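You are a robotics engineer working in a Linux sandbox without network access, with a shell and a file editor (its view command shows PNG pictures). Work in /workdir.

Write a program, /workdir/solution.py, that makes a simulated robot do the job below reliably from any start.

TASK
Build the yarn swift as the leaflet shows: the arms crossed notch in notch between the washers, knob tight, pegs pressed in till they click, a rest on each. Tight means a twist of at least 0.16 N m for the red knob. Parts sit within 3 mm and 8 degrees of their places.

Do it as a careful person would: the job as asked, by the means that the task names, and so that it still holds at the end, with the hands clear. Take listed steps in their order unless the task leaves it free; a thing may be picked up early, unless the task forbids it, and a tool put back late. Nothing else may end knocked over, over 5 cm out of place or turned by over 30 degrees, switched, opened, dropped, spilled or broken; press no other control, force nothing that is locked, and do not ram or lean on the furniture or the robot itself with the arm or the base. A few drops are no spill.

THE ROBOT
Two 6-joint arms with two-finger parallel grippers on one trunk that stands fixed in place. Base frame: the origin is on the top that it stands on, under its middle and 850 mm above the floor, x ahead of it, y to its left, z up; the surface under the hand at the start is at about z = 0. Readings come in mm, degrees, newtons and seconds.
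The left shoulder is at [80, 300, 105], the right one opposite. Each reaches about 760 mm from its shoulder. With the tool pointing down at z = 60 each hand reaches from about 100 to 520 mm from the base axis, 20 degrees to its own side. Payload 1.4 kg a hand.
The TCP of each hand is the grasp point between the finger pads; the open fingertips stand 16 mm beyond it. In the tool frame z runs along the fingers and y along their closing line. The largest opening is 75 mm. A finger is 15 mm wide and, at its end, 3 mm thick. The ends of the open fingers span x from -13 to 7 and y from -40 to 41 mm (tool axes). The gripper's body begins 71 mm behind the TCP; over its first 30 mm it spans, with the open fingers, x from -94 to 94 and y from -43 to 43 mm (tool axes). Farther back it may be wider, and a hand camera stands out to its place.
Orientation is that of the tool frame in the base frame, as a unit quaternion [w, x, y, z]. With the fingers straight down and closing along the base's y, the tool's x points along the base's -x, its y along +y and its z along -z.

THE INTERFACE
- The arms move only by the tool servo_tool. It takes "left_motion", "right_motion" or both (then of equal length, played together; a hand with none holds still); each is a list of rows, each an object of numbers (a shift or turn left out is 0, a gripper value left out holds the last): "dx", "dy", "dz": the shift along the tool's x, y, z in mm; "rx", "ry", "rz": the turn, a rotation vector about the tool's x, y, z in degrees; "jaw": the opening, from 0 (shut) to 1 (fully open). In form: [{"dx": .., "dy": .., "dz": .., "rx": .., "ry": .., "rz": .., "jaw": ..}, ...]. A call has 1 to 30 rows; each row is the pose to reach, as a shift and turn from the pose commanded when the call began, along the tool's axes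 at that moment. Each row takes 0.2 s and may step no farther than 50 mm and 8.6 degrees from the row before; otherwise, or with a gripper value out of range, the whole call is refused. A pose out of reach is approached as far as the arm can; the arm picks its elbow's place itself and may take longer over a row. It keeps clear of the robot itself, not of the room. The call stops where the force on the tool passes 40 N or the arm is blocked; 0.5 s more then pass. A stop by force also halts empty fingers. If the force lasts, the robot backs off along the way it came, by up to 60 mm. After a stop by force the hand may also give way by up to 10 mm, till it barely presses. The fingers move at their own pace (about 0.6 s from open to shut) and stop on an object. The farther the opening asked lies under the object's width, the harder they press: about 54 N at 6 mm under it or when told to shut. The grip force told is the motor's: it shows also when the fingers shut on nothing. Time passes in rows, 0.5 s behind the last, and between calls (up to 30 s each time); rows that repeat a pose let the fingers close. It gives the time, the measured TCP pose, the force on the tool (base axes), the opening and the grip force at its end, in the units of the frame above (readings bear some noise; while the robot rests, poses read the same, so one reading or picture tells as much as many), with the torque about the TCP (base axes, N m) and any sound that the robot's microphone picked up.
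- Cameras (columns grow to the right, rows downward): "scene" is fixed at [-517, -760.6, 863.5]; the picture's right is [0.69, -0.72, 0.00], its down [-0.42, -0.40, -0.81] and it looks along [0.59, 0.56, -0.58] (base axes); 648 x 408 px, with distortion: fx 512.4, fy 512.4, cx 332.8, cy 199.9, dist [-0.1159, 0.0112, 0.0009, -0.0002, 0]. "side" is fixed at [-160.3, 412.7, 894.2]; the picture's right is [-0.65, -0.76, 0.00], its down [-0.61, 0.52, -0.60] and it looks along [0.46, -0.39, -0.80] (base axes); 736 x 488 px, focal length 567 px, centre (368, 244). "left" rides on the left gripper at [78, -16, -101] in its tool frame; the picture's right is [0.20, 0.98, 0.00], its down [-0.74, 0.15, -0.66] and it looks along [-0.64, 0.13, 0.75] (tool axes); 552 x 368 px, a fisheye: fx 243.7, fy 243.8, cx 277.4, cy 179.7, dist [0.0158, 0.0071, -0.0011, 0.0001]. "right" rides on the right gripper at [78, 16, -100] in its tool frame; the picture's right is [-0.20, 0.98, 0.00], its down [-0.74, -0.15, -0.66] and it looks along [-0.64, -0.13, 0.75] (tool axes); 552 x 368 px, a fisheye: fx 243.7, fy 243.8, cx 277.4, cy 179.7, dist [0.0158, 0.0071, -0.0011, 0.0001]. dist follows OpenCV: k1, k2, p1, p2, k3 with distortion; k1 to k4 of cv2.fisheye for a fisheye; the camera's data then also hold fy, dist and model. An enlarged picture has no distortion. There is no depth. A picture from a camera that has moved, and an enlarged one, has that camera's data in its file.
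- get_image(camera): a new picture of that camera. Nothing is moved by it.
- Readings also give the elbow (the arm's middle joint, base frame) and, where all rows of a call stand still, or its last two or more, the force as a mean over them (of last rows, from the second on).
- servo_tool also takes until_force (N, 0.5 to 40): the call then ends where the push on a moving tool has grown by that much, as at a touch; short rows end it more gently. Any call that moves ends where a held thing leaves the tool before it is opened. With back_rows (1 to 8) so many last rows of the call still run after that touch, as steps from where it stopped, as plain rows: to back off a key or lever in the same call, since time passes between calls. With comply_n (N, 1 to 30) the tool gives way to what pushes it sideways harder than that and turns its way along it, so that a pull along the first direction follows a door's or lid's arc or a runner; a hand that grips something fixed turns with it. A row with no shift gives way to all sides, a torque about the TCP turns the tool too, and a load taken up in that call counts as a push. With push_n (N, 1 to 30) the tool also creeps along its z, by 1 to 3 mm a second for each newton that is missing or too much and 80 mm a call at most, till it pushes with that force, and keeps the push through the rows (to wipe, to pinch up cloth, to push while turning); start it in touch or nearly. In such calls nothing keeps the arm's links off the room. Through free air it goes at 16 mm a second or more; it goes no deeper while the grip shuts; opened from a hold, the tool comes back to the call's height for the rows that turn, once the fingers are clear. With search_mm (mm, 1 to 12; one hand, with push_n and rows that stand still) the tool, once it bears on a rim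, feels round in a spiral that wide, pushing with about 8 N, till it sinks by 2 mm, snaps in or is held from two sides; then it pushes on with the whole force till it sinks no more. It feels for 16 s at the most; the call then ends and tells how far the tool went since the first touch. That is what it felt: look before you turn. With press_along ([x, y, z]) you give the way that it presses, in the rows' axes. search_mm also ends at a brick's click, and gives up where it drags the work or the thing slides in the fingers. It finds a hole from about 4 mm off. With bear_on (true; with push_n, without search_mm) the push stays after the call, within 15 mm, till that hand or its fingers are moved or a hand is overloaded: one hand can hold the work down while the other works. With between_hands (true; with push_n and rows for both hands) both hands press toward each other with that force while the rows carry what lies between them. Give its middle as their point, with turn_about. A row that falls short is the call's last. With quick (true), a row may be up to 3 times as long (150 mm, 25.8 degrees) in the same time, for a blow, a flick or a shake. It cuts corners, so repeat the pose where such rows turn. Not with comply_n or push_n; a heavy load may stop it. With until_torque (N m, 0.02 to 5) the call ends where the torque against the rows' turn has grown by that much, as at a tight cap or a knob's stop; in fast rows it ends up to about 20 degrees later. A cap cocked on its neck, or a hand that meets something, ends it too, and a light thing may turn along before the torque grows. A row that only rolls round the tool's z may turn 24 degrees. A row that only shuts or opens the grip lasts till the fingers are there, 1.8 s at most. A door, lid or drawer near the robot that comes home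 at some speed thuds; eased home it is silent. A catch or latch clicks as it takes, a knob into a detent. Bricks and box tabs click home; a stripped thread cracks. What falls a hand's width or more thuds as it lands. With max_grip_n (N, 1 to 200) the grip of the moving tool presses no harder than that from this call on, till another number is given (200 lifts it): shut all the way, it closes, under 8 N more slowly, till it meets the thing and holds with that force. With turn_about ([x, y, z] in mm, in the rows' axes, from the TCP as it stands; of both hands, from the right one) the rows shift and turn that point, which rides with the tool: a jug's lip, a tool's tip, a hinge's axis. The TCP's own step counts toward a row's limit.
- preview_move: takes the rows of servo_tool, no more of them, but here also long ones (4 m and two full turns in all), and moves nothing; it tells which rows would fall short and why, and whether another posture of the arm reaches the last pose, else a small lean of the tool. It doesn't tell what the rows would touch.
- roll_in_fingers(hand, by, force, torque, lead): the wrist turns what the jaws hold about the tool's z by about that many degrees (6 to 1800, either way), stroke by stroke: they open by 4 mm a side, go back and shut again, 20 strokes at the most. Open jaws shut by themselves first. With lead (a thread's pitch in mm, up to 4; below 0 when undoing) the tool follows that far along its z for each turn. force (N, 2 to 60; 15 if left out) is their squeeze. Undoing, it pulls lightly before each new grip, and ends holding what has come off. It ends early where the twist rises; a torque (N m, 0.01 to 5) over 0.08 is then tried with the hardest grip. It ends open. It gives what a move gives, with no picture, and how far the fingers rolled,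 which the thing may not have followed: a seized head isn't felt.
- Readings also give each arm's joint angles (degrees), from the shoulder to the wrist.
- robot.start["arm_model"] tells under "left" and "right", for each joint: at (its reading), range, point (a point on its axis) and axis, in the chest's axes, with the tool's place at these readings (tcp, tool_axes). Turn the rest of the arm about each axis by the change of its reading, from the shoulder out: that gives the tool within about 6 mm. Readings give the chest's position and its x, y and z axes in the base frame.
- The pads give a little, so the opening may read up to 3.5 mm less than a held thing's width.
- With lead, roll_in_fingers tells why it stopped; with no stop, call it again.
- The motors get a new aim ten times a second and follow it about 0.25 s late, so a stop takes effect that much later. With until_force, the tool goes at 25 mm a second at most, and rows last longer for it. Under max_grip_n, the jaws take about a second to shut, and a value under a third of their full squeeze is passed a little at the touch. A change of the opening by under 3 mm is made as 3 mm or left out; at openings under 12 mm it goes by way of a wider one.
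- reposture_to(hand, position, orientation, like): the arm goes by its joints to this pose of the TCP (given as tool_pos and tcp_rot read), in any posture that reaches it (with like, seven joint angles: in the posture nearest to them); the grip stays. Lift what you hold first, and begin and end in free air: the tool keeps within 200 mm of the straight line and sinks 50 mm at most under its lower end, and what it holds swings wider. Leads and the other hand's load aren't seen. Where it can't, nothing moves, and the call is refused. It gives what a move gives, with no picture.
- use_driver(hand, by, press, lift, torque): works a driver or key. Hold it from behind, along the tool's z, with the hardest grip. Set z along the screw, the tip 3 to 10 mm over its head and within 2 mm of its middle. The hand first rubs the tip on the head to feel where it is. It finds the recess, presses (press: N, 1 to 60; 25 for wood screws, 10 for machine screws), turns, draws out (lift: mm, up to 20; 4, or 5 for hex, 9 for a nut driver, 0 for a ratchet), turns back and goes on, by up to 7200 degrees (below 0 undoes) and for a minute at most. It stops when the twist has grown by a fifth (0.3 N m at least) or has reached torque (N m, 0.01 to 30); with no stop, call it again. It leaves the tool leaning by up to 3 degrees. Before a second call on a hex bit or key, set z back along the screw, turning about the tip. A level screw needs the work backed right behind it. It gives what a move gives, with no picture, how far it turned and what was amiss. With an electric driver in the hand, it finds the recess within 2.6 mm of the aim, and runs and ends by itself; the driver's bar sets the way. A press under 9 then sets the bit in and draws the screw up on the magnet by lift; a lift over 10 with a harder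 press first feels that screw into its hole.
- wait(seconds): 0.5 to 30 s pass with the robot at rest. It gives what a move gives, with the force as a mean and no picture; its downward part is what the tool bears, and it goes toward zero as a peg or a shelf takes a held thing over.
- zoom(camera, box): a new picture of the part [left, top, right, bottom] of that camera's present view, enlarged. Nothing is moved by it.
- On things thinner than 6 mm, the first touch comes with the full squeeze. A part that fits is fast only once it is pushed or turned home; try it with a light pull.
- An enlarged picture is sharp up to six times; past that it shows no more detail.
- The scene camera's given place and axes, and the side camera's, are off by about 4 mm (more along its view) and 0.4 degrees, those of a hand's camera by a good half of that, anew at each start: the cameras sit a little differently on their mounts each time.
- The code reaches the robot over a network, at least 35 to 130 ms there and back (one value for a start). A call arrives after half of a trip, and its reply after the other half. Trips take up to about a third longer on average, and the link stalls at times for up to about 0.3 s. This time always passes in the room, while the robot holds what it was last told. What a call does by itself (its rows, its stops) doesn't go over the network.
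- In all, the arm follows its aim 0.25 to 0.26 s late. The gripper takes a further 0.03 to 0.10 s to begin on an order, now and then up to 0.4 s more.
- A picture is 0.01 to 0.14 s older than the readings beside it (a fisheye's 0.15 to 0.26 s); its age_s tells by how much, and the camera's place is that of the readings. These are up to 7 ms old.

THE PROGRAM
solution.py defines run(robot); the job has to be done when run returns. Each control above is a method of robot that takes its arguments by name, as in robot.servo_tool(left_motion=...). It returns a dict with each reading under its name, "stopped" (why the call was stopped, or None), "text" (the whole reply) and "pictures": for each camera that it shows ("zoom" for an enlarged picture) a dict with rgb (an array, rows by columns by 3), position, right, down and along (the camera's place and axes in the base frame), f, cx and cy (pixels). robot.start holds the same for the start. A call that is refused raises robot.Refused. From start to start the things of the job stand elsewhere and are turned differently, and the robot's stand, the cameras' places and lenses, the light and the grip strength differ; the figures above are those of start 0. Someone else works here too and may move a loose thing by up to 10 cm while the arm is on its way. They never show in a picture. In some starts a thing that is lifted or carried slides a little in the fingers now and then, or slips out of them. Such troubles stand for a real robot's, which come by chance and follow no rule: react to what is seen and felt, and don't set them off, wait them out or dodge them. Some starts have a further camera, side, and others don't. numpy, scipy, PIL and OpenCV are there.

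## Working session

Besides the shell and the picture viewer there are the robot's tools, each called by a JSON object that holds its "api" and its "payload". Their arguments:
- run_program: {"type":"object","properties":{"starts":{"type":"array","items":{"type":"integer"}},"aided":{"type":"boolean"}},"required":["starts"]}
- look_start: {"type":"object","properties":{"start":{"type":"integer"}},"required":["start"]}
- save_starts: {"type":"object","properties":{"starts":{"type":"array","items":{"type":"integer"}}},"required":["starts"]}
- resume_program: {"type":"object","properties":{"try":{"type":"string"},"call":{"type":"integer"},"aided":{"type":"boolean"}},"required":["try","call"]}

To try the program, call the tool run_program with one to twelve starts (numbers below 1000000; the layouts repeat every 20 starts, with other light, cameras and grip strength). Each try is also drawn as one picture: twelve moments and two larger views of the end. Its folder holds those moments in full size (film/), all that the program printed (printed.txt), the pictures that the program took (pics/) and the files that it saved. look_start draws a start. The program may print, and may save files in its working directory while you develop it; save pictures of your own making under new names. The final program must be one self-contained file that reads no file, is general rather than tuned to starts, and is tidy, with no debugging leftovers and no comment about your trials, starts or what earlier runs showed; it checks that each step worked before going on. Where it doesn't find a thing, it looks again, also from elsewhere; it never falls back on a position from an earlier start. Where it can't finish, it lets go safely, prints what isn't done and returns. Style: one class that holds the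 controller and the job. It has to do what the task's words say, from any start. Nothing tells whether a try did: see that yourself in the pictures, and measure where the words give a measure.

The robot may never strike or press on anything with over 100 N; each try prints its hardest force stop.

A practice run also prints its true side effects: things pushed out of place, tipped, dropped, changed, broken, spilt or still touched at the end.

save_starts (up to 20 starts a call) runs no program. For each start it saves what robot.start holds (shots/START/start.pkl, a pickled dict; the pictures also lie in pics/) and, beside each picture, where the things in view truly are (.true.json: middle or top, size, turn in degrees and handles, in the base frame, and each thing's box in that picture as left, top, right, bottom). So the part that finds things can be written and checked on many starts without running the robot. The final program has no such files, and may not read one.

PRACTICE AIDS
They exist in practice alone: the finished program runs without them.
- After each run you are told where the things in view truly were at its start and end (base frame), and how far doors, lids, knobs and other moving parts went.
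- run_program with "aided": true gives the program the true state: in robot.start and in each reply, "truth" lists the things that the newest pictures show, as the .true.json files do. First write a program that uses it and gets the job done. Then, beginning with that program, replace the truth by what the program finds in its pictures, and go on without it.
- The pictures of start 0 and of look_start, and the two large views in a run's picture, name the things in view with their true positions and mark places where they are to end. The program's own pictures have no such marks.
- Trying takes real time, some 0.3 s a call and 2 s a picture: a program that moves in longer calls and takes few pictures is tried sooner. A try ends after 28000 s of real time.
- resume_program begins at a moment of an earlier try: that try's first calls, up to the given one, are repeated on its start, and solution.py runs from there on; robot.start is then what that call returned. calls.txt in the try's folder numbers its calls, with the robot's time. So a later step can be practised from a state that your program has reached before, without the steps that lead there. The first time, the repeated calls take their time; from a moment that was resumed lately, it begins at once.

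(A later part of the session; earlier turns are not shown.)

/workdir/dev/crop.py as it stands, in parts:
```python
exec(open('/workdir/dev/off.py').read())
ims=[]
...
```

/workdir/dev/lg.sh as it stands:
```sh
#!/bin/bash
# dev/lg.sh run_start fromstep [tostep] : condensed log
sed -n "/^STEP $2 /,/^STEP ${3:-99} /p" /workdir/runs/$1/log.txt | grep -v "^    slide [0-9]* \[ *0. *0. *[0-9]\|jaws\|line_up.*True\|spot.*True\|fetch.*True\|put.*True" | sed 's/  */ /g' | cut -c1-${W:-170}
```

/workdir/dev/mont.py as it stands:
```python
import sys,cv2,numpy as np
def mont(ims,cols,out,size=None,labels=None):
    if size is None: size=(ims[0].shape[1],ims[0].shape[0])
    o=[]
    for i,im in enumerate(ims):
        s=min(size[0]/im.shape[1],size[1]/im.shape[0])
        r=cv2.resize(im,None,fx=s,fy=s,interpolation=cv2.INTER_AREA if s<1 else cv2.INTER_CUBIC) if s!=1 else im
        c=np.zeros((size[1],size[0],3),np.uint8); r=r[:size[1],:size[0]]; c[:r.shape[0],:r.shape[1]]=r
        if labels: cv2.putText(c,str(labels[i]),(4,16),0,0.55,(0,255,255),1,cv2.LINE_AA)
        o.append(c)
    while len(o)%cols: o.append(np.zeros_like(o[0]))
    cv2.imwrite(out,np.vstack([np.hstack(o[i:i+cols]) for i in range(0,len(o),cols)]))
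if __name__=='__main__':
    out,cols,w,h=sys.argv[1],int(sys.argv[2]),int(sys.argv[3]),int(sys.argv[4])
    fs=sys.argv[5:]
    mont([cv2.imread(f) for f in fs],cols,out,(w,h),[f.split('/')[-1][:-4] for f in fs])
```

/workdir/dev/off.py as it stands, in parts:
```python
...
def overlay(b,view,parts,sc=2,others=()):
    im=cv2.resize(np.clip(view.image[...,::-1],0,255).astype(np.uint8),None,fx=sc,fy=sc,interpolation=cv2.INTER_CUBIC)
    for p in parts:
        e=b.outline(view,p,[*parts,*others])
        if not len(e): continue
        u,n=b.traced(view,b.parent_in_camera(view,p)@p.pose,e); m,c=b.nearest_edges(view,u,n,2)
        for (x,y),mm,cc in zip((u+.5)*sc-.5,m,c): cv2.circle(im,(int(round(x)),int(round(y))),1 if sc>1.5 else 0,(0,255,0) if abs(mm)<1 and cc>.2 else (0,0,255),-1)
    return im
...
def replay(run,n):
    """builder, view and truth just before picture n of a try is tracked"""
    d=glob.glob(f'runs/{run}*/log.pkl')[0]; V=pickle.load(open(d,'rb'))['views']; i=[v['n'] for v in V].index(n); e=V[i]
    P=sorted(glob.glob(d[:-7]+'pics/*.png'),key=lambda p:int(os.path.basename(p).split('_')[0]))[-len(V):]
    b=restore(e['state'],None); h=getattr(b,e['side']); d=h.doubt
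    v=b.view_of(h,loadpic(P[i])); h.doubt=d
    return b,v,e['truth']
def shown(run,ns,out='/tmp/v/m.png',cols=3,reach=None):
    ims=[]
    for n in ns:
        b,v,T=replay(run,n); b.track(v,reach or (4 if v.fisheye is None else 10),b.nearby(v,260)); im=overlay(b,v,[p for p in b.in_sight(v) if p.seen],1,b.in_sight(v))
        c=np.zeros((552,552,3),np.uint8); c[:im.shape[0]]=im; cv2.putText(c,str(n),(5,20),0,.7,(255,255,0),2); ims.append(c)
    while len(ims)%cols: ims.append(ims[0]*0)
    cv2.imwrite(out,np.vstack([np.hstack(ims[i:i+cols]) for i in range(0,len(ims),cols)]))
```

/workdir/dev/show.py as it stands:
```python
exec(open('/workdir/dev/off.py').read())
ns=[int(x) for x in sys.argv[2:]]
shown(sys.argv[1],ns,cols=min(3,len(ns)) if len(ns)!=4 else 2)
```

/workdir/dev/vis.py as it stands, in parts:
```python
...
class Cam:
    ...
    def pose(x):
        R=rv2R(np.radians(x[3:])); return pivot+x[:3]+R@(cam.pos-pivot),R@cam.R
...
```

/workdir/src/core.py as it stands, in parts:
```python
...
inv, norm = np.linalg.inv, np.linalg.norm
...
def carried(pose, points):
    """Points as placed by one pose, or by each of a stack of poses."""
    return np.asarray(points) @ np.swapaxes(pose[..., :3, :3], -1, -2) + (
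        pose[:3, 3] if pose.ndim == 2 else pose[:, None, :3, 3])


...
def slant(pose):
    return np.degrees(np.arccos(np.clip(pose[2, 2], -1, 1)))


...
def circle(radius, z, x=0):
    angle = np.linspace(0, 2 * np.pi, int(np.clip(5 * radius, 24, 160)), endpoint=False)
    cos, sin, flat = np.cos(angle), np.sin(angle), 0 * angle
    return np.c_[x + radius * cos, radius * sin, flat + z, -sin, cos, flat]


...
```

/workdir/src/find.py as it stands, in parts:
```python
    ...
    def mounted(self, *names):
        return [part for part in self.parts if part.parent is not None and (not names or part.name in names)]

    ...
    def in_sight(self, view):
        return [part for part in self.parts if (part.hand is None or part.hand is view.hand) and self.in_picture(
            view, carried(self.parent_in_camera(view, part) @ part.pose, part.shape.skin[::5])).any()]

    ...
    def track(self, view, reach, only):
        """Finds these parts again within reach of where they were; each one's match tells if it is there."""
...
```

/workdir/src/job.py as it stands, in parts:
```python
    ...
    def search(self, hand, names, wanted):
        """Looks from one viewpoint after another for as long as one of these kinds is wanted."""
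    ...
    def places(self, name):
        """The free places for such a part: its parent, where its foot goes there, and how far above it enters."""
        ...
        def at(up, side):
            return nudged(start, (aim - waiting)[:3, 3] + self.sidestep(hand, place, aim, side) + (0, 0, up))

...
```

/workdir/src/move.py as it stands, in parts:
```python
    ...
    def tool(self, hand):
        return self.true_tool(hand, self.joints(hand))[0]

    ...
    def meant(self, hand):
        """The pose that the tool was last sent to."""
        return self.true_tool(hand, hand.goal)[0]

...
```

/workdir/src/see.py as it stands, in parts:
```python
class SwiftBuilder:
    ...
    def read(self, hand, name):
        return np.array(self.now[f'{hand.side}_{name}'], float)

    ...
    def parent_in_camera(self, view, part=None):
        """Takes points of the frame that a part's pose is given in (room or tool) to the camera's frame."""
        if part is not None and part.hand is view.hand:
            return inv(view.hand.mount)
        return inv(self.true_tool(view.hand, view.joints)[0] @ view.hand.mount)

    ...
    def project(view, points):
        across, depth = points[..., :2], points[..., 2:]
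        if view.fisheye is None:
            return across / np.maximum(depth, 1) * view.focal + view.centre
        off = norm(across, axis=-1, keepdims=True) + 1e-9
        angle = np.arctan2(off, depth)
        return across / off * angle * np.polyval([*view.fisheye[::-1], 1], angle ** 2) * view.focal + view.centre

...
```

```bash
cd /workdir && cat > dev/pegs.py <<'E'
import sys,re,glob
for f in sorted(glob.glob(f'/workdir/runs/{sys.argv[1]}_start*/log.txt')):
    cur=None
    for l in open(f):
        w=l.replace('[',' ').replace(']',' ').split()
        if not w: continue
        if w[0]=='push':
            z=float(w[w.index('z')+1]); F=float(w[w.index('F')+3])
            if cur is None: cur=f.split('/')[-2][9:]+' c%s lat(%s,%s)'%(w[1],w[3],w[4])
            cur+=' %s:%.1f/%.0f%s'%(w[2],z,F,'!' if 'snap' in l else '')
        elif cur and w[0]=='tenon': cur+=' ten'+w[1]
        elif cur and w[0]=='track':
            m=re.search(r'\*peg(\d+)/\d+\[(.*?)\]',l); b=re.search(r'bas\d+/\d+\[(.*?)\]',l)
            if m and b: cur+=' m%s e(%s)'%(m[1],','.join('%.1f'%(float(x)-float(y)) for x,y in zip(m[2].split(','),b[1].split(','))))
        elif cur and w[0]=='insert': print(cur,w[2]); cur=None
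E
python3 dev/pegs.py 029; grep -n "^ *[0-9]* *288\|^288\|^289" -A0 runs/029_start23/calls.txt | cut -c1-300
```

```text
20 c330 lat(-0.6,-1.4) 7:149.2/9 m96 e(-1.9,-1.0,0.9) ten6.1 10:145.8/10! True
20 c370 lat(-0.1,0.9) 7:148.8/8 m94 e(1.0,1.9,-1.0) ten5.6 10:147.2/10 13:145.6/13 16:142.4/11! True
20 c417 lat(-0.8,-1.5) 7:146.9/8 m93 e(-2.1,-0.5,1.1) ten5.9 10:142.7/10! True
20 c463 lat(-0.9,0.) 7:148.9/7 m82 e(1.1,1.8,0.8) ten3.4 False
22 c278 lat(-0.9,-1.2) 7:147.7/7 m100 e(-2.4,-1.1,0.2) ten5.0 10:146.5/12 13:145.2/14 16:144.6/14 19:141.1/15! True
22 c317 lat(0.1,0.5) 7:147.8/9 m95 e(1.2,0.9,-1.7) ten4.8 10:147.1/13 13:145.4/13 16:144.1/16 19:143.6/17 22:139.5/16! True
22 c367 lat(-0.9,-1.5) 7:146.8/10 m98 e(-0.9,0.0,0.6) ten5.0 10:146.0/13 13:144.9/16 16:142.3/15 19:140.3/17! True
22 c407 lat(0.,0.7) 7:149.5/8 m87 e(1.0,1.4,-0.5) ten3.8 False
23 c286 lat(-0.9,-1.4) 7:148.1/11 m98 e(-4.4,0.5,1.3) ten3.6 False
28 c316 lat(-0.8,-1.2) 7:148.5/8 m98 e(-7.5,0.8,0.4) ten5.4 10:145.2/10 13:143.3/11! True
28 c358 lat(-1.3,-2.1) 7:153.6/13 m92 e(-5.0,4.3,-1.5) ten1.6 False
28 c371 lat(-0.4,-0.6) 7:148.6/9 m97 e(-4.5,4.4,-1.0) ten5.4 10:147.5/11 13:143.5/12! True
28 c408 lat(-1.,-1.8) 7:149.4/11 m97 e(-6.0,1.5,0.4) ten5.3 10:148.3/14 13:147.5/15 16:143.8/14! True
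28 c451 lat(-0.3,-0.2) 7:150.3/7 m93 e(-2.3,2.8,-1.7) ten4.5 10:149.0/9 13:147.6/12 16:143.5/10! True
29 c471 lat(-1.9,-1.) 7:149.4/11 m94 e(-7.2,1.0,0.1) ten5.7 10:148.3/14 13:144.5/12! True
29 c630 lat(0.5,0.4) 7:145.6/7 m97 e(-1.5,0.8,-2.0) ten5.7 10:144.5/12 13:143.9/14 16:140.7/12! True
30 c291 lat(-1.7,-1.1) 7:146.5/10 m100 e(-2.3,-1.0,0.4) ten6.4 10:144.2/14 13:142.5/13 16:140.1/14! True
30 c335 lat(-2.1,-1.) 7:150.8/10 m97 e(1.1,0.6,-0.4) ten4.1 10:150.5/15 13:149.5/17 16:143.2/16 19:131.9/11 22:128.3/10 False
30 c354 lat(-1.1,0.4) 7:146.9/10 m97 e(1.3,0.7,-1.7) ten4.9 10:145.2/12 13:143.7/14 16:141.9/14 19:139.1/15! True
30 c400 lat(-2.6,-0.6) 7:147.0/9 m96 e(0.4,-1.4,0.9) ten6.4 10:142.5/10! True
30 c451 lat(-2.1,-0.9) 7:156.8/11 m97 e(1.7,1.0,-0.5) ten4.3 10:156.5/15 13:155.7/18 16:153.3/19 19:150.1/20 22:131.1/9 False
30 c466 lat(-1.2,0.7) 7:152.4/7 m96 e(2.1,-0.2,-0.2) ten5.3 10:151.3/11 13:149.6/14 16:148.5/16 19:144.9/15! True
31 c330 lat(-0.2,-2.8) 7:154.4/14 m92 e(-7.9,1.4,1.5) ten0.0 False
31 c341 lat(0.6,-2.2) 7:154.5/13 m98 e(-8.2,2.3,0.7) ten-2.0 False
31 c357 lat(0.1,-0.8) 7:149.4/9 m92 e(-8.2,1.6,0.8) ten5.6 10:146.6/10 13:144.4/11! True
31 c396 lat(-0.6,0.4) 7:149.6/9 m95 e(-2.8,4.0,-1.0) ten5.2 10:147.9/14 13:147.6/14 16:144.2/13! True
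31 c447 lat(-1.4,-0.5) 7:147.7/9 m97 e(-3.4,1.3,0.5) ten6.2 10:146.0/12 13:144.2/11 16:142.1/14! True
31 c501 lat(-1.5,-1.7) 7:155.1/11 m98 e(-1.4,3.6,-2.0) ten2.8 False
31 c512 lat(-0.8,-1.1) 7:154.4/12 m95 e(-1.3,2.5,-2.1) ten3.5 False
31 c527 lat(0.6,-0.1) 7:150.8/8 m93 e(-1.2,2.9,-1.6) ten6.0 10:149.3/10 13:145.7/10! True
32 c337 lat(-3.2,-1.) 7:153.4/14 m96 e(3.1,-2.5,0.7) ten0.0 False
32 c373 lat(-2.6,-1.9) 7:154.1/14 m96 e(3.0,-2.8,0.8) ten0.0 False
32 c409 lat(-2.2,-1.4) 7:148.2/9 m98 e(2.2,-3.5,0.5) ten6.6 10:145.1/11 13:143.9/11! True
32 c474 lat(-2.7,0.3) 7:150.3/12 m98 e(4.1,-1.2,-0.7) ten0.0 False
32 c510 lat(-2.2,1.3) 7:150.5/11 m100 e(3.2,-0.9,-0.4) ten0.0 False
32 c546 lat(-3.5,1.8) 7:151.0/12 m98 e(4.3,-1.7,0.0) ten0.0 False
32 c582 lat(-3.2,1.) 7:152.3/13 m98 e(3.7,-1.9,-0.7) ten0.0 False
32 c618 lat(-3.3,1.) 7:152.6/11 m95 e(3.3,-1.7,-0.8) ten0.0 False
32 c654 lat(-2.9,0.9) 7:152.3/12 m100 e(4.0,-1.7,-1.3) ten0.0 False
32 c779 lat(-2.3,0.7) 7:153.4/13 m95 e(4.1,-3.2,-0.8) ten0.0 False
32 c790 lat(-2.2,-0.7) 7:148.5/8 m97 e(3.2,-2.4,-1.1) ten5.6 10:147.0/12 13:143.8/11! True
32 c834 lat(-2.3,-0.8) 7:148.2/9 m96 e(2.6,-4.8,-0.1) ten5.7 10:147.2/12 13:145.7/14 16:142.2/14! True
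33 c259 lat(-0.6,-1.6) 7:148.3/13 m93 e(-3.7,0.8,-0.1) ten6.0 10:147.1/14 13:146.3/15 16:143.2/14! True
33 c307 lat(-0.,0.1) 7:148.3/8 m91 e(0.3,2.3,-1.9) ten5.7 10:147.4/10 13:144.8/11 16:142.9/12! True
33 c360 lat(-0.4,-2.3) 7:144.7/11 m96 e(-2.0,-0.1,1.0) ten5.7 10:143.6/14 13:140.2/13! True
33 c414 lat(-0.1,-1.9) 7:152.1/12 m94 e(0.7,2.2,-2.0) ten2.9 False
33 c426 lat(0.5,-0.4) 7:148.5/8 m88 e(1.2,1.4,-2.0) ten5.1 10:147.6/12 13:147.2/13 16:146.4/14 19:144.7/16 22:140.6/18! True
288:288 548.0 s servo_tool
289:289 551.0 s servo_tool
```

```bash
cd /workdir && cat > dev/ten.py <<'E'
exec(open('/workdir/dev/off.py').read())
ims=[]
for a in sys.argv[2:]:
    s,n=a.split(':'); b,v,T=replay(f'{sys.argv[1]}_start{s}',int(n)); h=v.hand; peg=h.held
    tipw=(b.tool(h)@peg.pose)[:3,3]
    place=min(b.places('peg'),key=lambda p:norm(carried(p.parent.pose,p.at)-tipw)); arm=place.parent
    b.track(v,4,[peg,b.base,*b.mounted()])
    tip,eye=(carried(inv(arm.pose)@b.tool(h),pose[:3,3])-place.at for pose in (peg.pose,h.mount))
    sight=tip-eye; nearest=tip-sight*(tip[:2]@sight[:2])/(sight[:2]@sight[:2]); sg=np.sign(place.at[0])
    print(a,'tip out %.1f side %.1f depth %.1f'%(tip[0]*sg,tip[1]*sg,11-tip[2]),'| ray depth %.1f miss %.1f'%(11-nearest[2],nearest[1]*sg),'dip %.1f'%slant(arm.pose),'lag %.1f'%(b.tool(h)-b.meant(h))[2,3],flush=True)
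    im=overlay(b,v,[peg,arm],1,b.in_sight(v)); raw=np.clip(v.image[...,::-1],0,255)
    u=b.project(v,carried(b.parent_in_camera(v),carried(arm.pose,np.add(place.at,(0,0,11)))[None]))[0]
    hole=b.project(v,carried(b.parent_in_camera(v)@arm.pose,circle(4.2,18,place.at[0])[:,:3]))
    M=np.array([[2.2,0,130-2.2*u[0]],[0,2.2,130-2.2*u[1]]]); c=cv2.warpAffine(raw,M,(260,260),flags=cv2.INTER_CUBIC)
    c=np.clip(255*(np.clip(c,0,255)/max(np.percentile(c,97),1))**.7,0,255).astype(np.uint8)
    for x,y in hole[::2]@M[:,:2].T+M[:,2]: cv2.circle(c,(int(x),int(y)),1,(0,255,0),-1)
    cv2.putText(c,a,(3,18),0,.6,(255,255,0),2); ims.append(c)
while len(ims)%5: ims.append(ims[0]*0)
cv2.imwrite('/tmp/v/m.png',np.vstack([np.hstack(ims[i:i+5]) for i in range(0,len(ims),5)]))
E
OMP_NUM_THREADS=1 python3 dev/ten.py 029 28:359 30:336 30:452 31:331 31:502 32:338 32:475 32:583 33:415 31:513 20:464 22:408 23:287 28:452 22:318 30:467 32:410 33:427 20:331 29:472
```

```text
28:359 tip out -0.3 side 0.6 depth 2.2 | ray depth 1.7 miss 0.5 dip 3.4 lag 4.9
30:336 tip out 1.3 side 0.8 depth 2.3 | ray depth 4.1 miss 1.0 dip 3.8 lag 4.0
30:452 tip out 0.9 side -1.2 depth 2.7 | ray depth 4.3 miss -1.1 dip 2.7 lag 3.5
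31:331 tip out 2.2 side 1.3 depth -0.8 | ray depth 2.2 miss 1.6 dip 4.0 lag 5.8
31:502 tip out -0.2 side -0.4 depth 3.0 | ray depth 2.8 miss -0.4 dip 3.3 lag 3.5
32:338 tip out -0.5 side -1.6 depth -0.6 | ray depth -0.9 miss -1.6 dip 3.7 lag 7.1
32:475 tip out 0.2 side -1.6 depth 2.4 | ray depth 3.1 miss -1.6 dip 4.0 lag 3.6
32:583 tip out -0.6 side -1.7 depth 2.1 | ray depth 1.5 miss -1.8 dip 3.0 lag 5.1
33:415 tip out -0.4 side 0.1 depth 3.5 | ray depth 2.9 miss 0.0 dip 3.2 lag 1.9
31:513 tip out 0.4 side -0.3 depth 2.9 | ray depth 3.5 miss -0.3 dip 3.4 lag 3.5
20:464 tip out -1.5 side 0.1 depth 5.5 | ray depth 3.4 miss -0.1 dip 2.7 lag -1.9
22:408 tip out -2.4 side 0.8 depth 7.6 | ray depth 3.8 miss 0.4 dip 2.7 lag -1.3
23:287 tip out -0.8 side -0.2 depth 4.8 | ray depth 3.7 miss -0.3 dip 3.7 lag 2.1
28:452 tip out -2.1 side 0.6 depth 7.8 | ray depth 4.5 miss 0.3 dip 3.0 lag -0.2
22:318 tip out -1.7 side 0.5 depth 7.6 | ray depth 4.8 miss 0.3 dip 3.9 lag -0.4
30:467 tip out -1.4 side 0.4 depth 7.3 | ray depth 5.3 miss 0.3 dip 2.6 lag 0.6
32:410 tip out 0.4 side 0.0 depth 6.0 | ray depth 6.6 miss 0.1 dip 3.5 lag 1.2
33:427 tip out -1.9 side 1.0 depth 8.2 | ray depth 5.1 miss 0.7 dip 2.8 lag -1.6
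20:331 tip out 0.2 side -0.3 depth 5.7 | ray depth 6.1 miss -0.3 dip 3.4 lag 1.9
29:472 tip out -0.1 side 0.1 depth 5.8 | ray depth 5.6 miss 0.1 dip 3.5 lag 2.1
```

View /tmp/v/m.png

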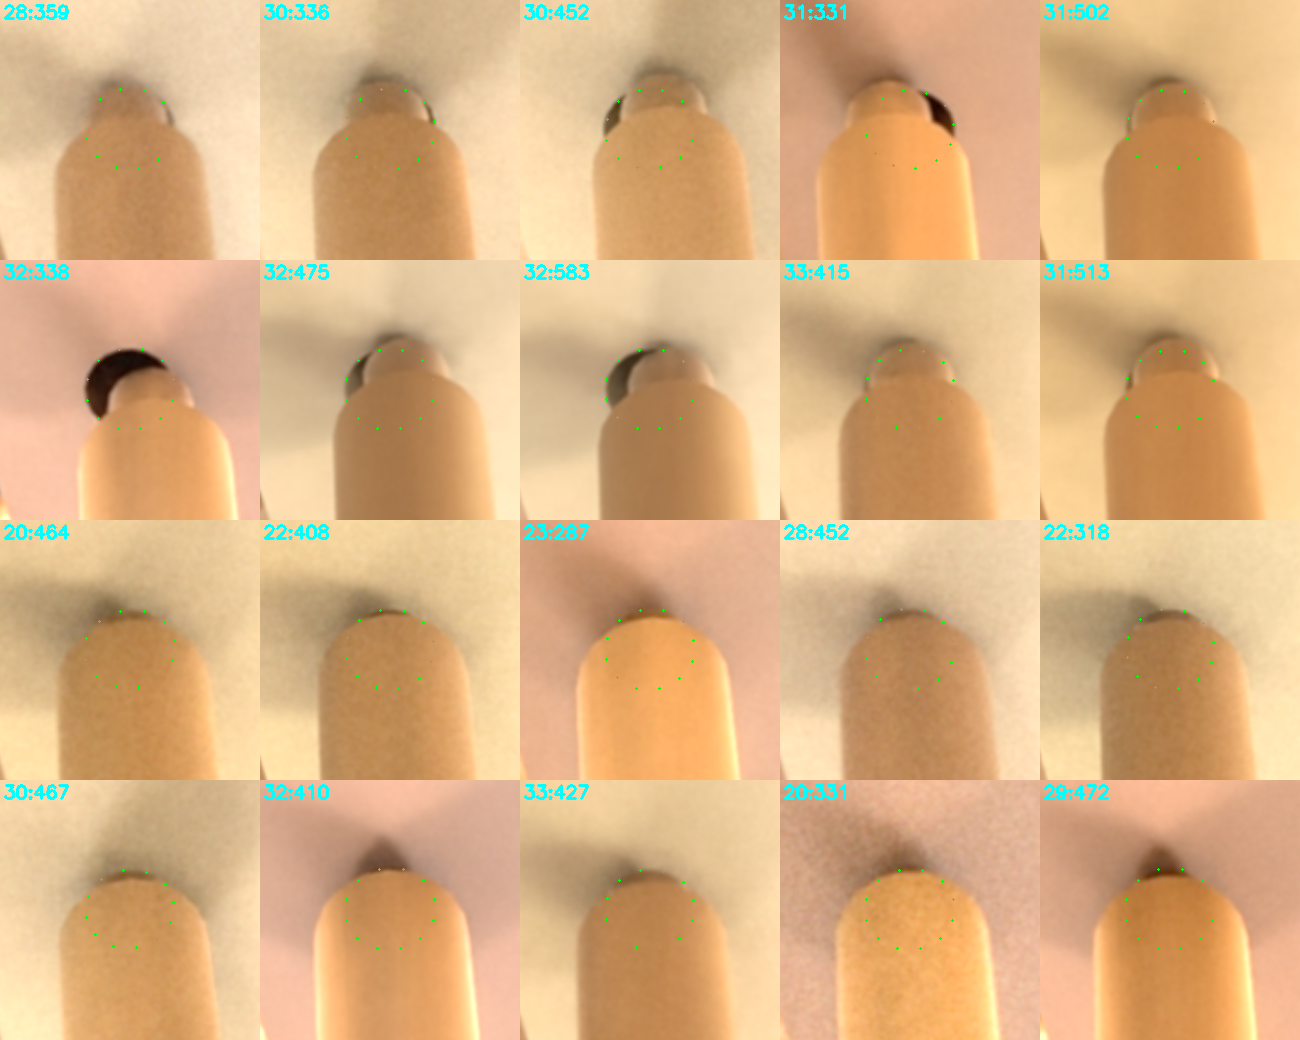

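```bash
cd /workdir && W=175 dev/lg.sh 029_start29 8 9 | sed -n '2,24p;44,60p'; echo; W=175 dev/lg.sh 029_start32 8 9 | grep "settle\|track\|travel" | sed -n '18,34p'
```

```text
 travel 479 right [180.2 13.2 112.6] yaw -20 lean 16 True err [-0.4 3.7 1.3]
 track 480 F 10 ^pal38/369y-18.9(-16) ^was85/103 ^kno85/197 bas73/300[-5.6,-2.2,0.5]
 track 480 F 10 ^dar26/219y89.7(74) ^pal16/285y-0.3(-16) ^was83/103 ^kno85/197 bas53/314[-6.0,-2.3,0.6]
 track 480 F 10 ^dar22/248y60.5(74) ^pal32/345y-29.5(-16) ^was87/110 ^kno86/197 bas66/276[-6.3,-2.2,0.6]
 track 480 F 10 ^dar13/272y-59.5(74) ^pal19/188y30.5(-16) ^was87/107 ^kno88/198 bas43/392[-6.2,-2.5,0.6]
 track 480 F 10 ^dar19/170y40.5(74) ^pal13/338y-49.5(-16) ^was88/111 ^kno86/198 bas38/322[-6.3,-2.1,0.6] ^peg37/102
 track 480 F 10 ^dar33/328y-39.5(74) ^pal14/236y50.5(-16) ^was87/109 ^kno85/197 bas47/325[-6.0,-2.6,0.6]
 track 480 F 10 ^dar11/197y20.5(74) ^pal17/248y-69.5(-16) ^was87/110 ^kno86/198 bas47/404[-6.3,-2.0,0.6] ^peg13/72
 track 480 F 10 ^dar68/332y-18.0(74) ^pal89/227y71.7(-16) ^was88/94 ^kno87/198 bas78/331[-6.5,-2.4,0.6]
 turn_cross 480 True 75
 plan peg 1.7 right [ 330. -293.9 16.9] 15
 travel 481 right [ 328.7 -294. 161.7] yaw -3 lean 15 True err [-0.5 1.2 0.1]
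 track 482 F 10 res98/78 peg82/231 peg82/224 peg10/218[-4.1,61.0,-0.6]
 track 482 F 45 peg28/218[-4.1,61.0,-0.6]
 track 482 F 10 peg85/218[-3.6,-4.4,-0.5]
 track 482 F 6 res98/78 peg79/231 peg83/227 peg85/217[-2.9,-4.4,-0.5]
 travel 483 right [ 325.1 -231.7 161.8] yaw 17 lean 15 True err [2. 0.7 1.9]
 track 484 F 10 ^pal49/323y71.7(-16) peg79/231 peg79/231 peg87/218[-4.6,-1.9,-0.5]
 settle 485 off 1.2 trim [ 0.1 -0.1 -0.1 -0.3 -0.1 0.3]
 track 486 Z 4 peg79/224[-5.6,-4.0,-0.2]
 settle 487 off 0.7 trim [ 0.1 -0.1 -0.1 -0.3 -0.1 0.3]
 track 488 Z 4 peg78/224[-5.3,-3.9,-0.4]
 slide 489 [ 0. 0. -34.8] short 0.1 lat [ 0.4 -0.6] F [1.2 1.1 2.2] T [-0.07 0.07 0.05] w 31.7 0.0
 settle 511 off 0.2 trim [-0.1 -0.2 0.1 -0.4 -0.3 -0.1]
 track 512 Z 4 ^pal29/103[-1.5,-2.8,0.0]y27.6(-65) bas62/215[-1.6,-3.7,0.5] *peg96/93[-4.9,-0.6,0.4]
 line_up 512 False 
 travel 513 right [176.7 -78.7 176.8] yaw 28 lean 17 True err [ 2.1 1.1 -0.4]
 track 514 F 10 ^pal66/144y20.2(-66) bas68/319[-2.4,-4.9,0.5] *peg59/164[-3.9,-1.5,-0.6]
 settle 517 off 0.6 trim [ 0. -0.4 0. -0.3 0.1 0. ]
 track 518 Z 4 ^pal6/103[-1.5,-3.2,-0.1]y22.4(-76) bas62/253[-1.5,-4.2,0.4] *peg97/92[-4.1,-0.7,0.3]
 line_up 518 False 
 travel 519 right [171.6 -69.6 176.9] yaw 23 lean 18 True err [3.9 0.3 1.9]
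 track 520 F 10 ^pal64/164y11.2(-76) bas71/314[-2.7,-4.3,0.5] *peg71/161[-2.9,-0.9,-1.0]
 settle 525 off 0.3 trim [-0. -0.3 -0.1 -0.3 0. 0. ]
 track 526 Z 4 ^pal13/129[-2.2,-3.0,-0.0]y19.0(-86) bas58/269[-2.2,-4.0,0.5] *peg94/91[-3.8,-0.1,1.2]
 line_up 526 False 
 put 526 False 
 travel 527 right [ 324.1 -230.8 151.9] yaw 10 lean 15 True err [-1.3 -2. -0.4]
 settle 531 off 0.4 trim [ 0.1 -0. -0.1 -0.2 -0.1 0.2]
 slide 532 [ 0. 0. -6.] short 0.4 lat [1.2 0.4] F [0.1 0.3 2.3] T [-0.04 0.06 -0.03] w 12.8 60.2

 settle 447 off 2.9 trim [-1.6 -0.7 0.2 -0.4 -1.5 -2. ]
 track 448 Z 4 ^pal98/145[-4.8,4.1,0.1]y43.4(42) bas67/194[-4.4,4.8,0.6] *peg95/93[-2.0,3.8,-0.7]
 settle 453 off 2.4 trim [-1.5 -0.6 0.3 -0.4 -1.4 -2. ]
 track 454 Z 4 ^pal92/143[-5.0,4.2,0.1]y43.6(42) bas66/190[-4.7,4.6,0.6] *peg96/93[-2.2,3.0,-0.7]
 settle 459 off 2.3 trim [-1.5 -0.5 0.2 -0.4 -1.4 -2. ]
 track 460 Z 4 ^pal90/144[-5.1,3.8,-0.1]y43.5(42) bas68/190[-4.9,4.2,0.4] *peg96/93[-2.7,3.4,-0.7]
 settle 465 off 2.1 trim [-1.5 -0.6 0.2 -0.4 -1.4 -2. ]
 track 466 Z 4 ^pal95/138[-5.9,2.9,0.4]y43.5(42) bas67/192[-5.5,3.4,0.6] *peg96/93[-2.7,2.5,-0.8]
 settle 471 off 1.9 trim [-1.4 -0.6 0.1 -0.3 -1.4 -2. ]
 track 472 Z 4 ^pal96/141[-5.9,2.9,0.3]y43.5(42) bas68/194[-5.5,3.3,0.5] *peg95/93[-2.4,2.6,-1.3]
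 track 475 Z 4 ^pal97/169y43.5(42) ^dar100/27y-46.3(-49) bas76/372[-6.8,5.7,0.1] *peg98/91[-2.7,4.5,-0.6]
 travel 477 right [ 175.8 -108.2 170.4] yaw 44 lean 18 True err [-0.9 -1. -1.6]
 track 478 F 10 ^pal88/193y42.7(42) bas70/367[-4.8,4.0,0.5] *peg71/154[-0.2,3.6,2.0]
 settle 483 off 1.9 trim [-1.7 -0.8 0.4 -0.5 -1.7 -2. ]
 track 484 Z 4 ^pal80/145[-6.1,2.6,0.7]y42.9(42) bas71/205[-5.4,3.0,0.7] *peg96/93[-2.3,3.1,-0.0]
 settle 489 off 2.3 trim [-1.6 -0.5 0. -0.3 -1.5 -2. ]
 track 490 Z 4 ^pal91/139[-6.1,2.8,0.5]y42.9(42) bas66/194[-5.7,3.1,0.6] *peg96/93[-3.0,1.6,-1.1]
```

```bash
cd /workdir && grep -n "restart\|^ *! \|STEP\|trim" runs/029_start32/log.txt | sed 's/  */ /g' | cut -c1-150 | sed -n '/STEP 6/,/STEP 8/p' | head -14; grep "reposture" runs/029_start{32,23}/calls.txt; for s in 20 22 23 28 29 30 31 32 33; do echo $s $(sed -n '/STEP . peg/,$p' runs/029_start$s/log.txt | grep -m4 "settle" | tail -1| sed 's/  */ /g'); done; sed -n '/STEP 6/,/STEP 7/p' runs/029_start32/log.txt | grep -A8 "torque grew" | sed 's/  */ /g' | cut -c1-150; python3 dev/show.py 029_start29 480
```

```text
283:STEP 6 tighten call 200 left 9 t 391.2
290: settle 207 off 0.8 trim [-0.1 -0.6 -0.1 -0. -0. 0. ]
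292: settle 209 off 0.6 trim [-0.1 -0.6 -0.1 -0. -0. 0. ]
328: ! 275 servo_tool stopped in row 4 (right hand): the torque grew by the amount asked; the commanded pose is now the measured one None []
329: restart 276 None 
346:STEP 7 peg call 291 left 8 t 575.2
351: settle 298 off 1.7 trim [ 0.5 2. -2. -0.1 -0.5 -2. ]
362: settle 310 off 2.2 trim [-1.1 0.7 -0.9 0.3 -1. -2. ]
364: settle 316 off 2.4 trim [-1.1 0.7 -0.9 0.4 -1. -2. ]
366: settle 322 off 2.1 trim [-1.1 0.7 -0.9 0.3 -1.1 -2. ]
368: settle 328 off 1.1 trim [-1.2 0.4 -0.6 0.3 -1.2 -2. ]
370: settle 334 off 2.0 trim [-1. 0.6 -0.8 0.2 -1.1 -2. ]
380: settle 346 off 2.3 trim [-1.2 0.7 -0.8 0.3 -1.1 -2. ]
382: settle 352 off 2.2 trim [-1.2 0.6 -0.8 0.3 -1.2 -2. ]
runs/029_start32/calls.txt:276 553.4 s reposture_to
runs/029_start32/calls.txt:772 1706.3 s reposture_to
runs/029_start23/calls.txt:254 481.3 s reposture_to
20 settle 340 off 0.5 trim [-0.1 -0.3 0.4 -0.3 -0. -1.4]
22 settle 275 off 0.6 trim [-0.1 0. -0.4 0.1 -0.2 -0.6]
23 settle 299 off 0.2 trim [ 0.3 0.7 -1.1 0.1 -0.2 -0.8]
28 settle 313 off 0.2 trim [-0.7 0.1 -0.4 0.2 -0.6 -1.9]
29 settle 485 off 1.2 trim [ 0.1 -0.1 -0.1 -0.3 -0.1 0.3]
30 settle 282 off 1.4 trim [-1. 0.9 -1. 0.7 -0.8 -2. ]
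31 settle 336 off 0.4 trim [ 0.1 -0.1 -0.1 -0.2 0.4 0.2]
32 settle 322 off 2.1 trim [-1.1 0.7 -0.9 0.3 -1.1 -2. ]
33 settle 271 off 0.8 trim [-0.2 -0.6 0.4 -0.3 -0.1 -1.6]
 ! 275 servo_tool stopped in row 4 (right hand): the torque grew by the amount asked; the commanded pose is now the measured one None []
 restart 276 None 
 swing 276 -200 False [0. 0. 0.] yaw -20 F [-0.4 -0.3 0.8] T [ 0.05 -0.06 0.24] w 28.8 21.1
 jaws 277 (46,) F [ 0.4 -0.4 -0.3] T [ 0.03 -0.01 0.06] w 46.1 0.1
 jaws 280 (0, 200) F [-2.3 -3.4 0. ] T [ 0.11 -0.08 -0.06] w 28.4 59.6
 swing 281 -2 True [-0.7 0.7 4.1] yaw 149 F [-1. -2.9 5.7] T [ 0.1 -0.05 0.24] w 28.4 60.1
 swing 282 -2 True [-1. 0.7 4.1] yaw 147 F [-3. -4.6 6.1] T [ 0.03 -0.03 0.27] w 28.4 60.1
 swing 283 -2 True [-1. 0.7 4.1] yaw 146 F [-0.9 -4.5 5.8] T [0.13 0. 0.29] w 28.4 60.2
 swing 284 -2 True [-1. 0.5 4.1] yaw 144 F [-2. -5.7 4.7] T [0.16 0. 0.3 ] w 28.4 60.1
```

View /tmp/v/m.png

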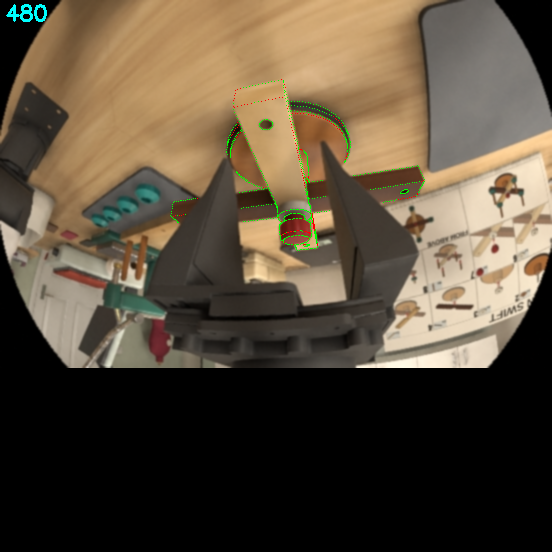

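```bash
cd /workdir && W=200 dev/lg.sh 029_start31 14 15 | grep -v "slide\|settle\|lower" | sed -n '1,32p'; W=200 dev/lg.sh 029_start31 10 11; python3 dev/show.py 029_start31 677 678 538
```

```text
STEP 14 rest call 645 left 1 t 1292.8
 turn_cross 645 False 90
 turn_cross 645 False 60
 turn_cross 645 False 30
 plan rest 21.9 right [ 254.5 -436.3 7.9] 29
 travel 646 right [ 250.5 -433.2 71.6] yaw -36 lean 29 True err [-1.2 -3.4 -1.6]
 track 647 F 10 res94/246[-13.2,-9.5,-0.0]
 track 649 Z 4 res98/239[-13.9,-8.8,0.1]
 track 651 Z 4 res96/238[-13.4,-8.4,-0.0]
 travel 656 right [318.2 66. 199.1] yaw 75 lean 28 True err [-2.4 -0.8 4.2]
 track 657 F 10 bas0/0[-4.0,-5.1,0.5] ^pal88/51y84.3(87) *res88/195[-0.0,-7.1,-0.1] ^res94/37 ^peg80/155 ^peg86/201
 track 659 Z 4 ^pal70/61y84.4(87) *res98/194[1.5,-8.9,0.6] ^peg86/207[1.7,-6.5,0.4]
 insert 674 True 
 track 677 F 10 bas0/0[-7.0,-6.1,0.5] ^pal80/21y82.6(86) ^res86/183 ^res91/58 ^peg94/50 ^peg77/168
 track 677 F 10 bas0/0[-7.0,-6.1,0.5] ^res26/79 ^res8/149 ^peg43/165 ^peg12/173
 track 677 F 10 bas0/0[-6.9,-6.1,0.5] ^res27/193 ^peg12/169
 track 677 F 10 ^dar0/27y32.2(-5) bas0/0[-7.0,-6.1,0.5] ^res2/212 ^peg31/165 ^peg15/132
 track 677 F 10 bas0/0[-6.9,-6.1,0.5] ^pal17/23y42.6(86) ^res20/183 ^peg36/77 ^peg8/168
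 track 677 F 10 ^dar41/43y52.2(-5) bas0/0[-7.0,-6.2,0.5] ^res19/205 ^peg17/165 ^peg22/82
 track 677 F 10 bas0/0[-6.9,-6.2,0.5] ^res0/211 ^res22/97 ^peg8/168 ^peg31/165
 track 677 F 10 ^dar80/21y82.7(-5) bas0/0[-7.4,-5.8,0.5] ^res84/191 ^peg78/167
 track 677 F 10 bas0/0[-7.4,-5.8,0.5] ^res16/165 ^res24/85 ^peg9/173 ^peg47/166
 track 677 F 10 bas0/0[-7.4,-5.8,0.5] ^res19/171 ^res15/94 ^peg48/169 ^peg25/168
 spot 677 False 
 track 678 Z 4 bas0/0[-7.4,-5.8,0.5] ^res6/175 ^peg22/147
 travel 679 right [ 230. -300. 168.] yaw -0 lean 0 True err [10.7 -3.6 -1. ]
 track 680 F 7 ^dar92/149[1.3,-8.1,-0.1]y-6.8(-5) ^was62/91 ^kno84/175 bas66/310[2.3,-7.8,0.5] ^pal88/178y84.2(86) ^res89/213 ^res84/213 ^peg65/161 ^peg68/166
 discover missing [('rest', 1)]
 track 680 F 7 ^dar92/149[1.4,-7.9,-0.1]y-6.8(-5) ^was62/87 ^kno83/175 bas65/310[2.4,-7.5,0.5] ^pal88/177y84.3(86) ^res90/214 ^res85/214 ^peg65/161 ^peg68/166
 discover missing [('rest', 1)]
 travel 681 right [ 330. -280. 165.] yaw -0 lean 20 True err [-0.4 -2. 2.1]
 track 682 F 7 ^dar94/84[3.0,-4.7,-0.2]y-6.5(-5) bas86/96[3.9,-4.2,0.5] ^res88/61 ^res87/214 ^peg61/160 ^peg100/30
STEP 10 rest call 534 left 4 t 1054.4
 plan rest 4.2 right [ 259.3 -239.7 8. ] 22
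 travel 535 right [ 257.4 -243.1 72.2] yaw 60 lean 22 True err [-1.7 -1.2 -2.1]
 track 536 F 10 ^pal86/81y51.0(53) res100/36 res93/253[-22.4,-11.0,-0.1] res92/236 ^peg96/52
 settle 537 off 0.5 trim [ 0.2 0.1 -0.3 0.1 0.6 0.4]
 track 538 Z 4 res8/245[-22.4,-11.0,-0.1]
 line_up 538 False 
 fetch 538 False 
STEP 11 rest call 538 left 4 t 1065.1
```

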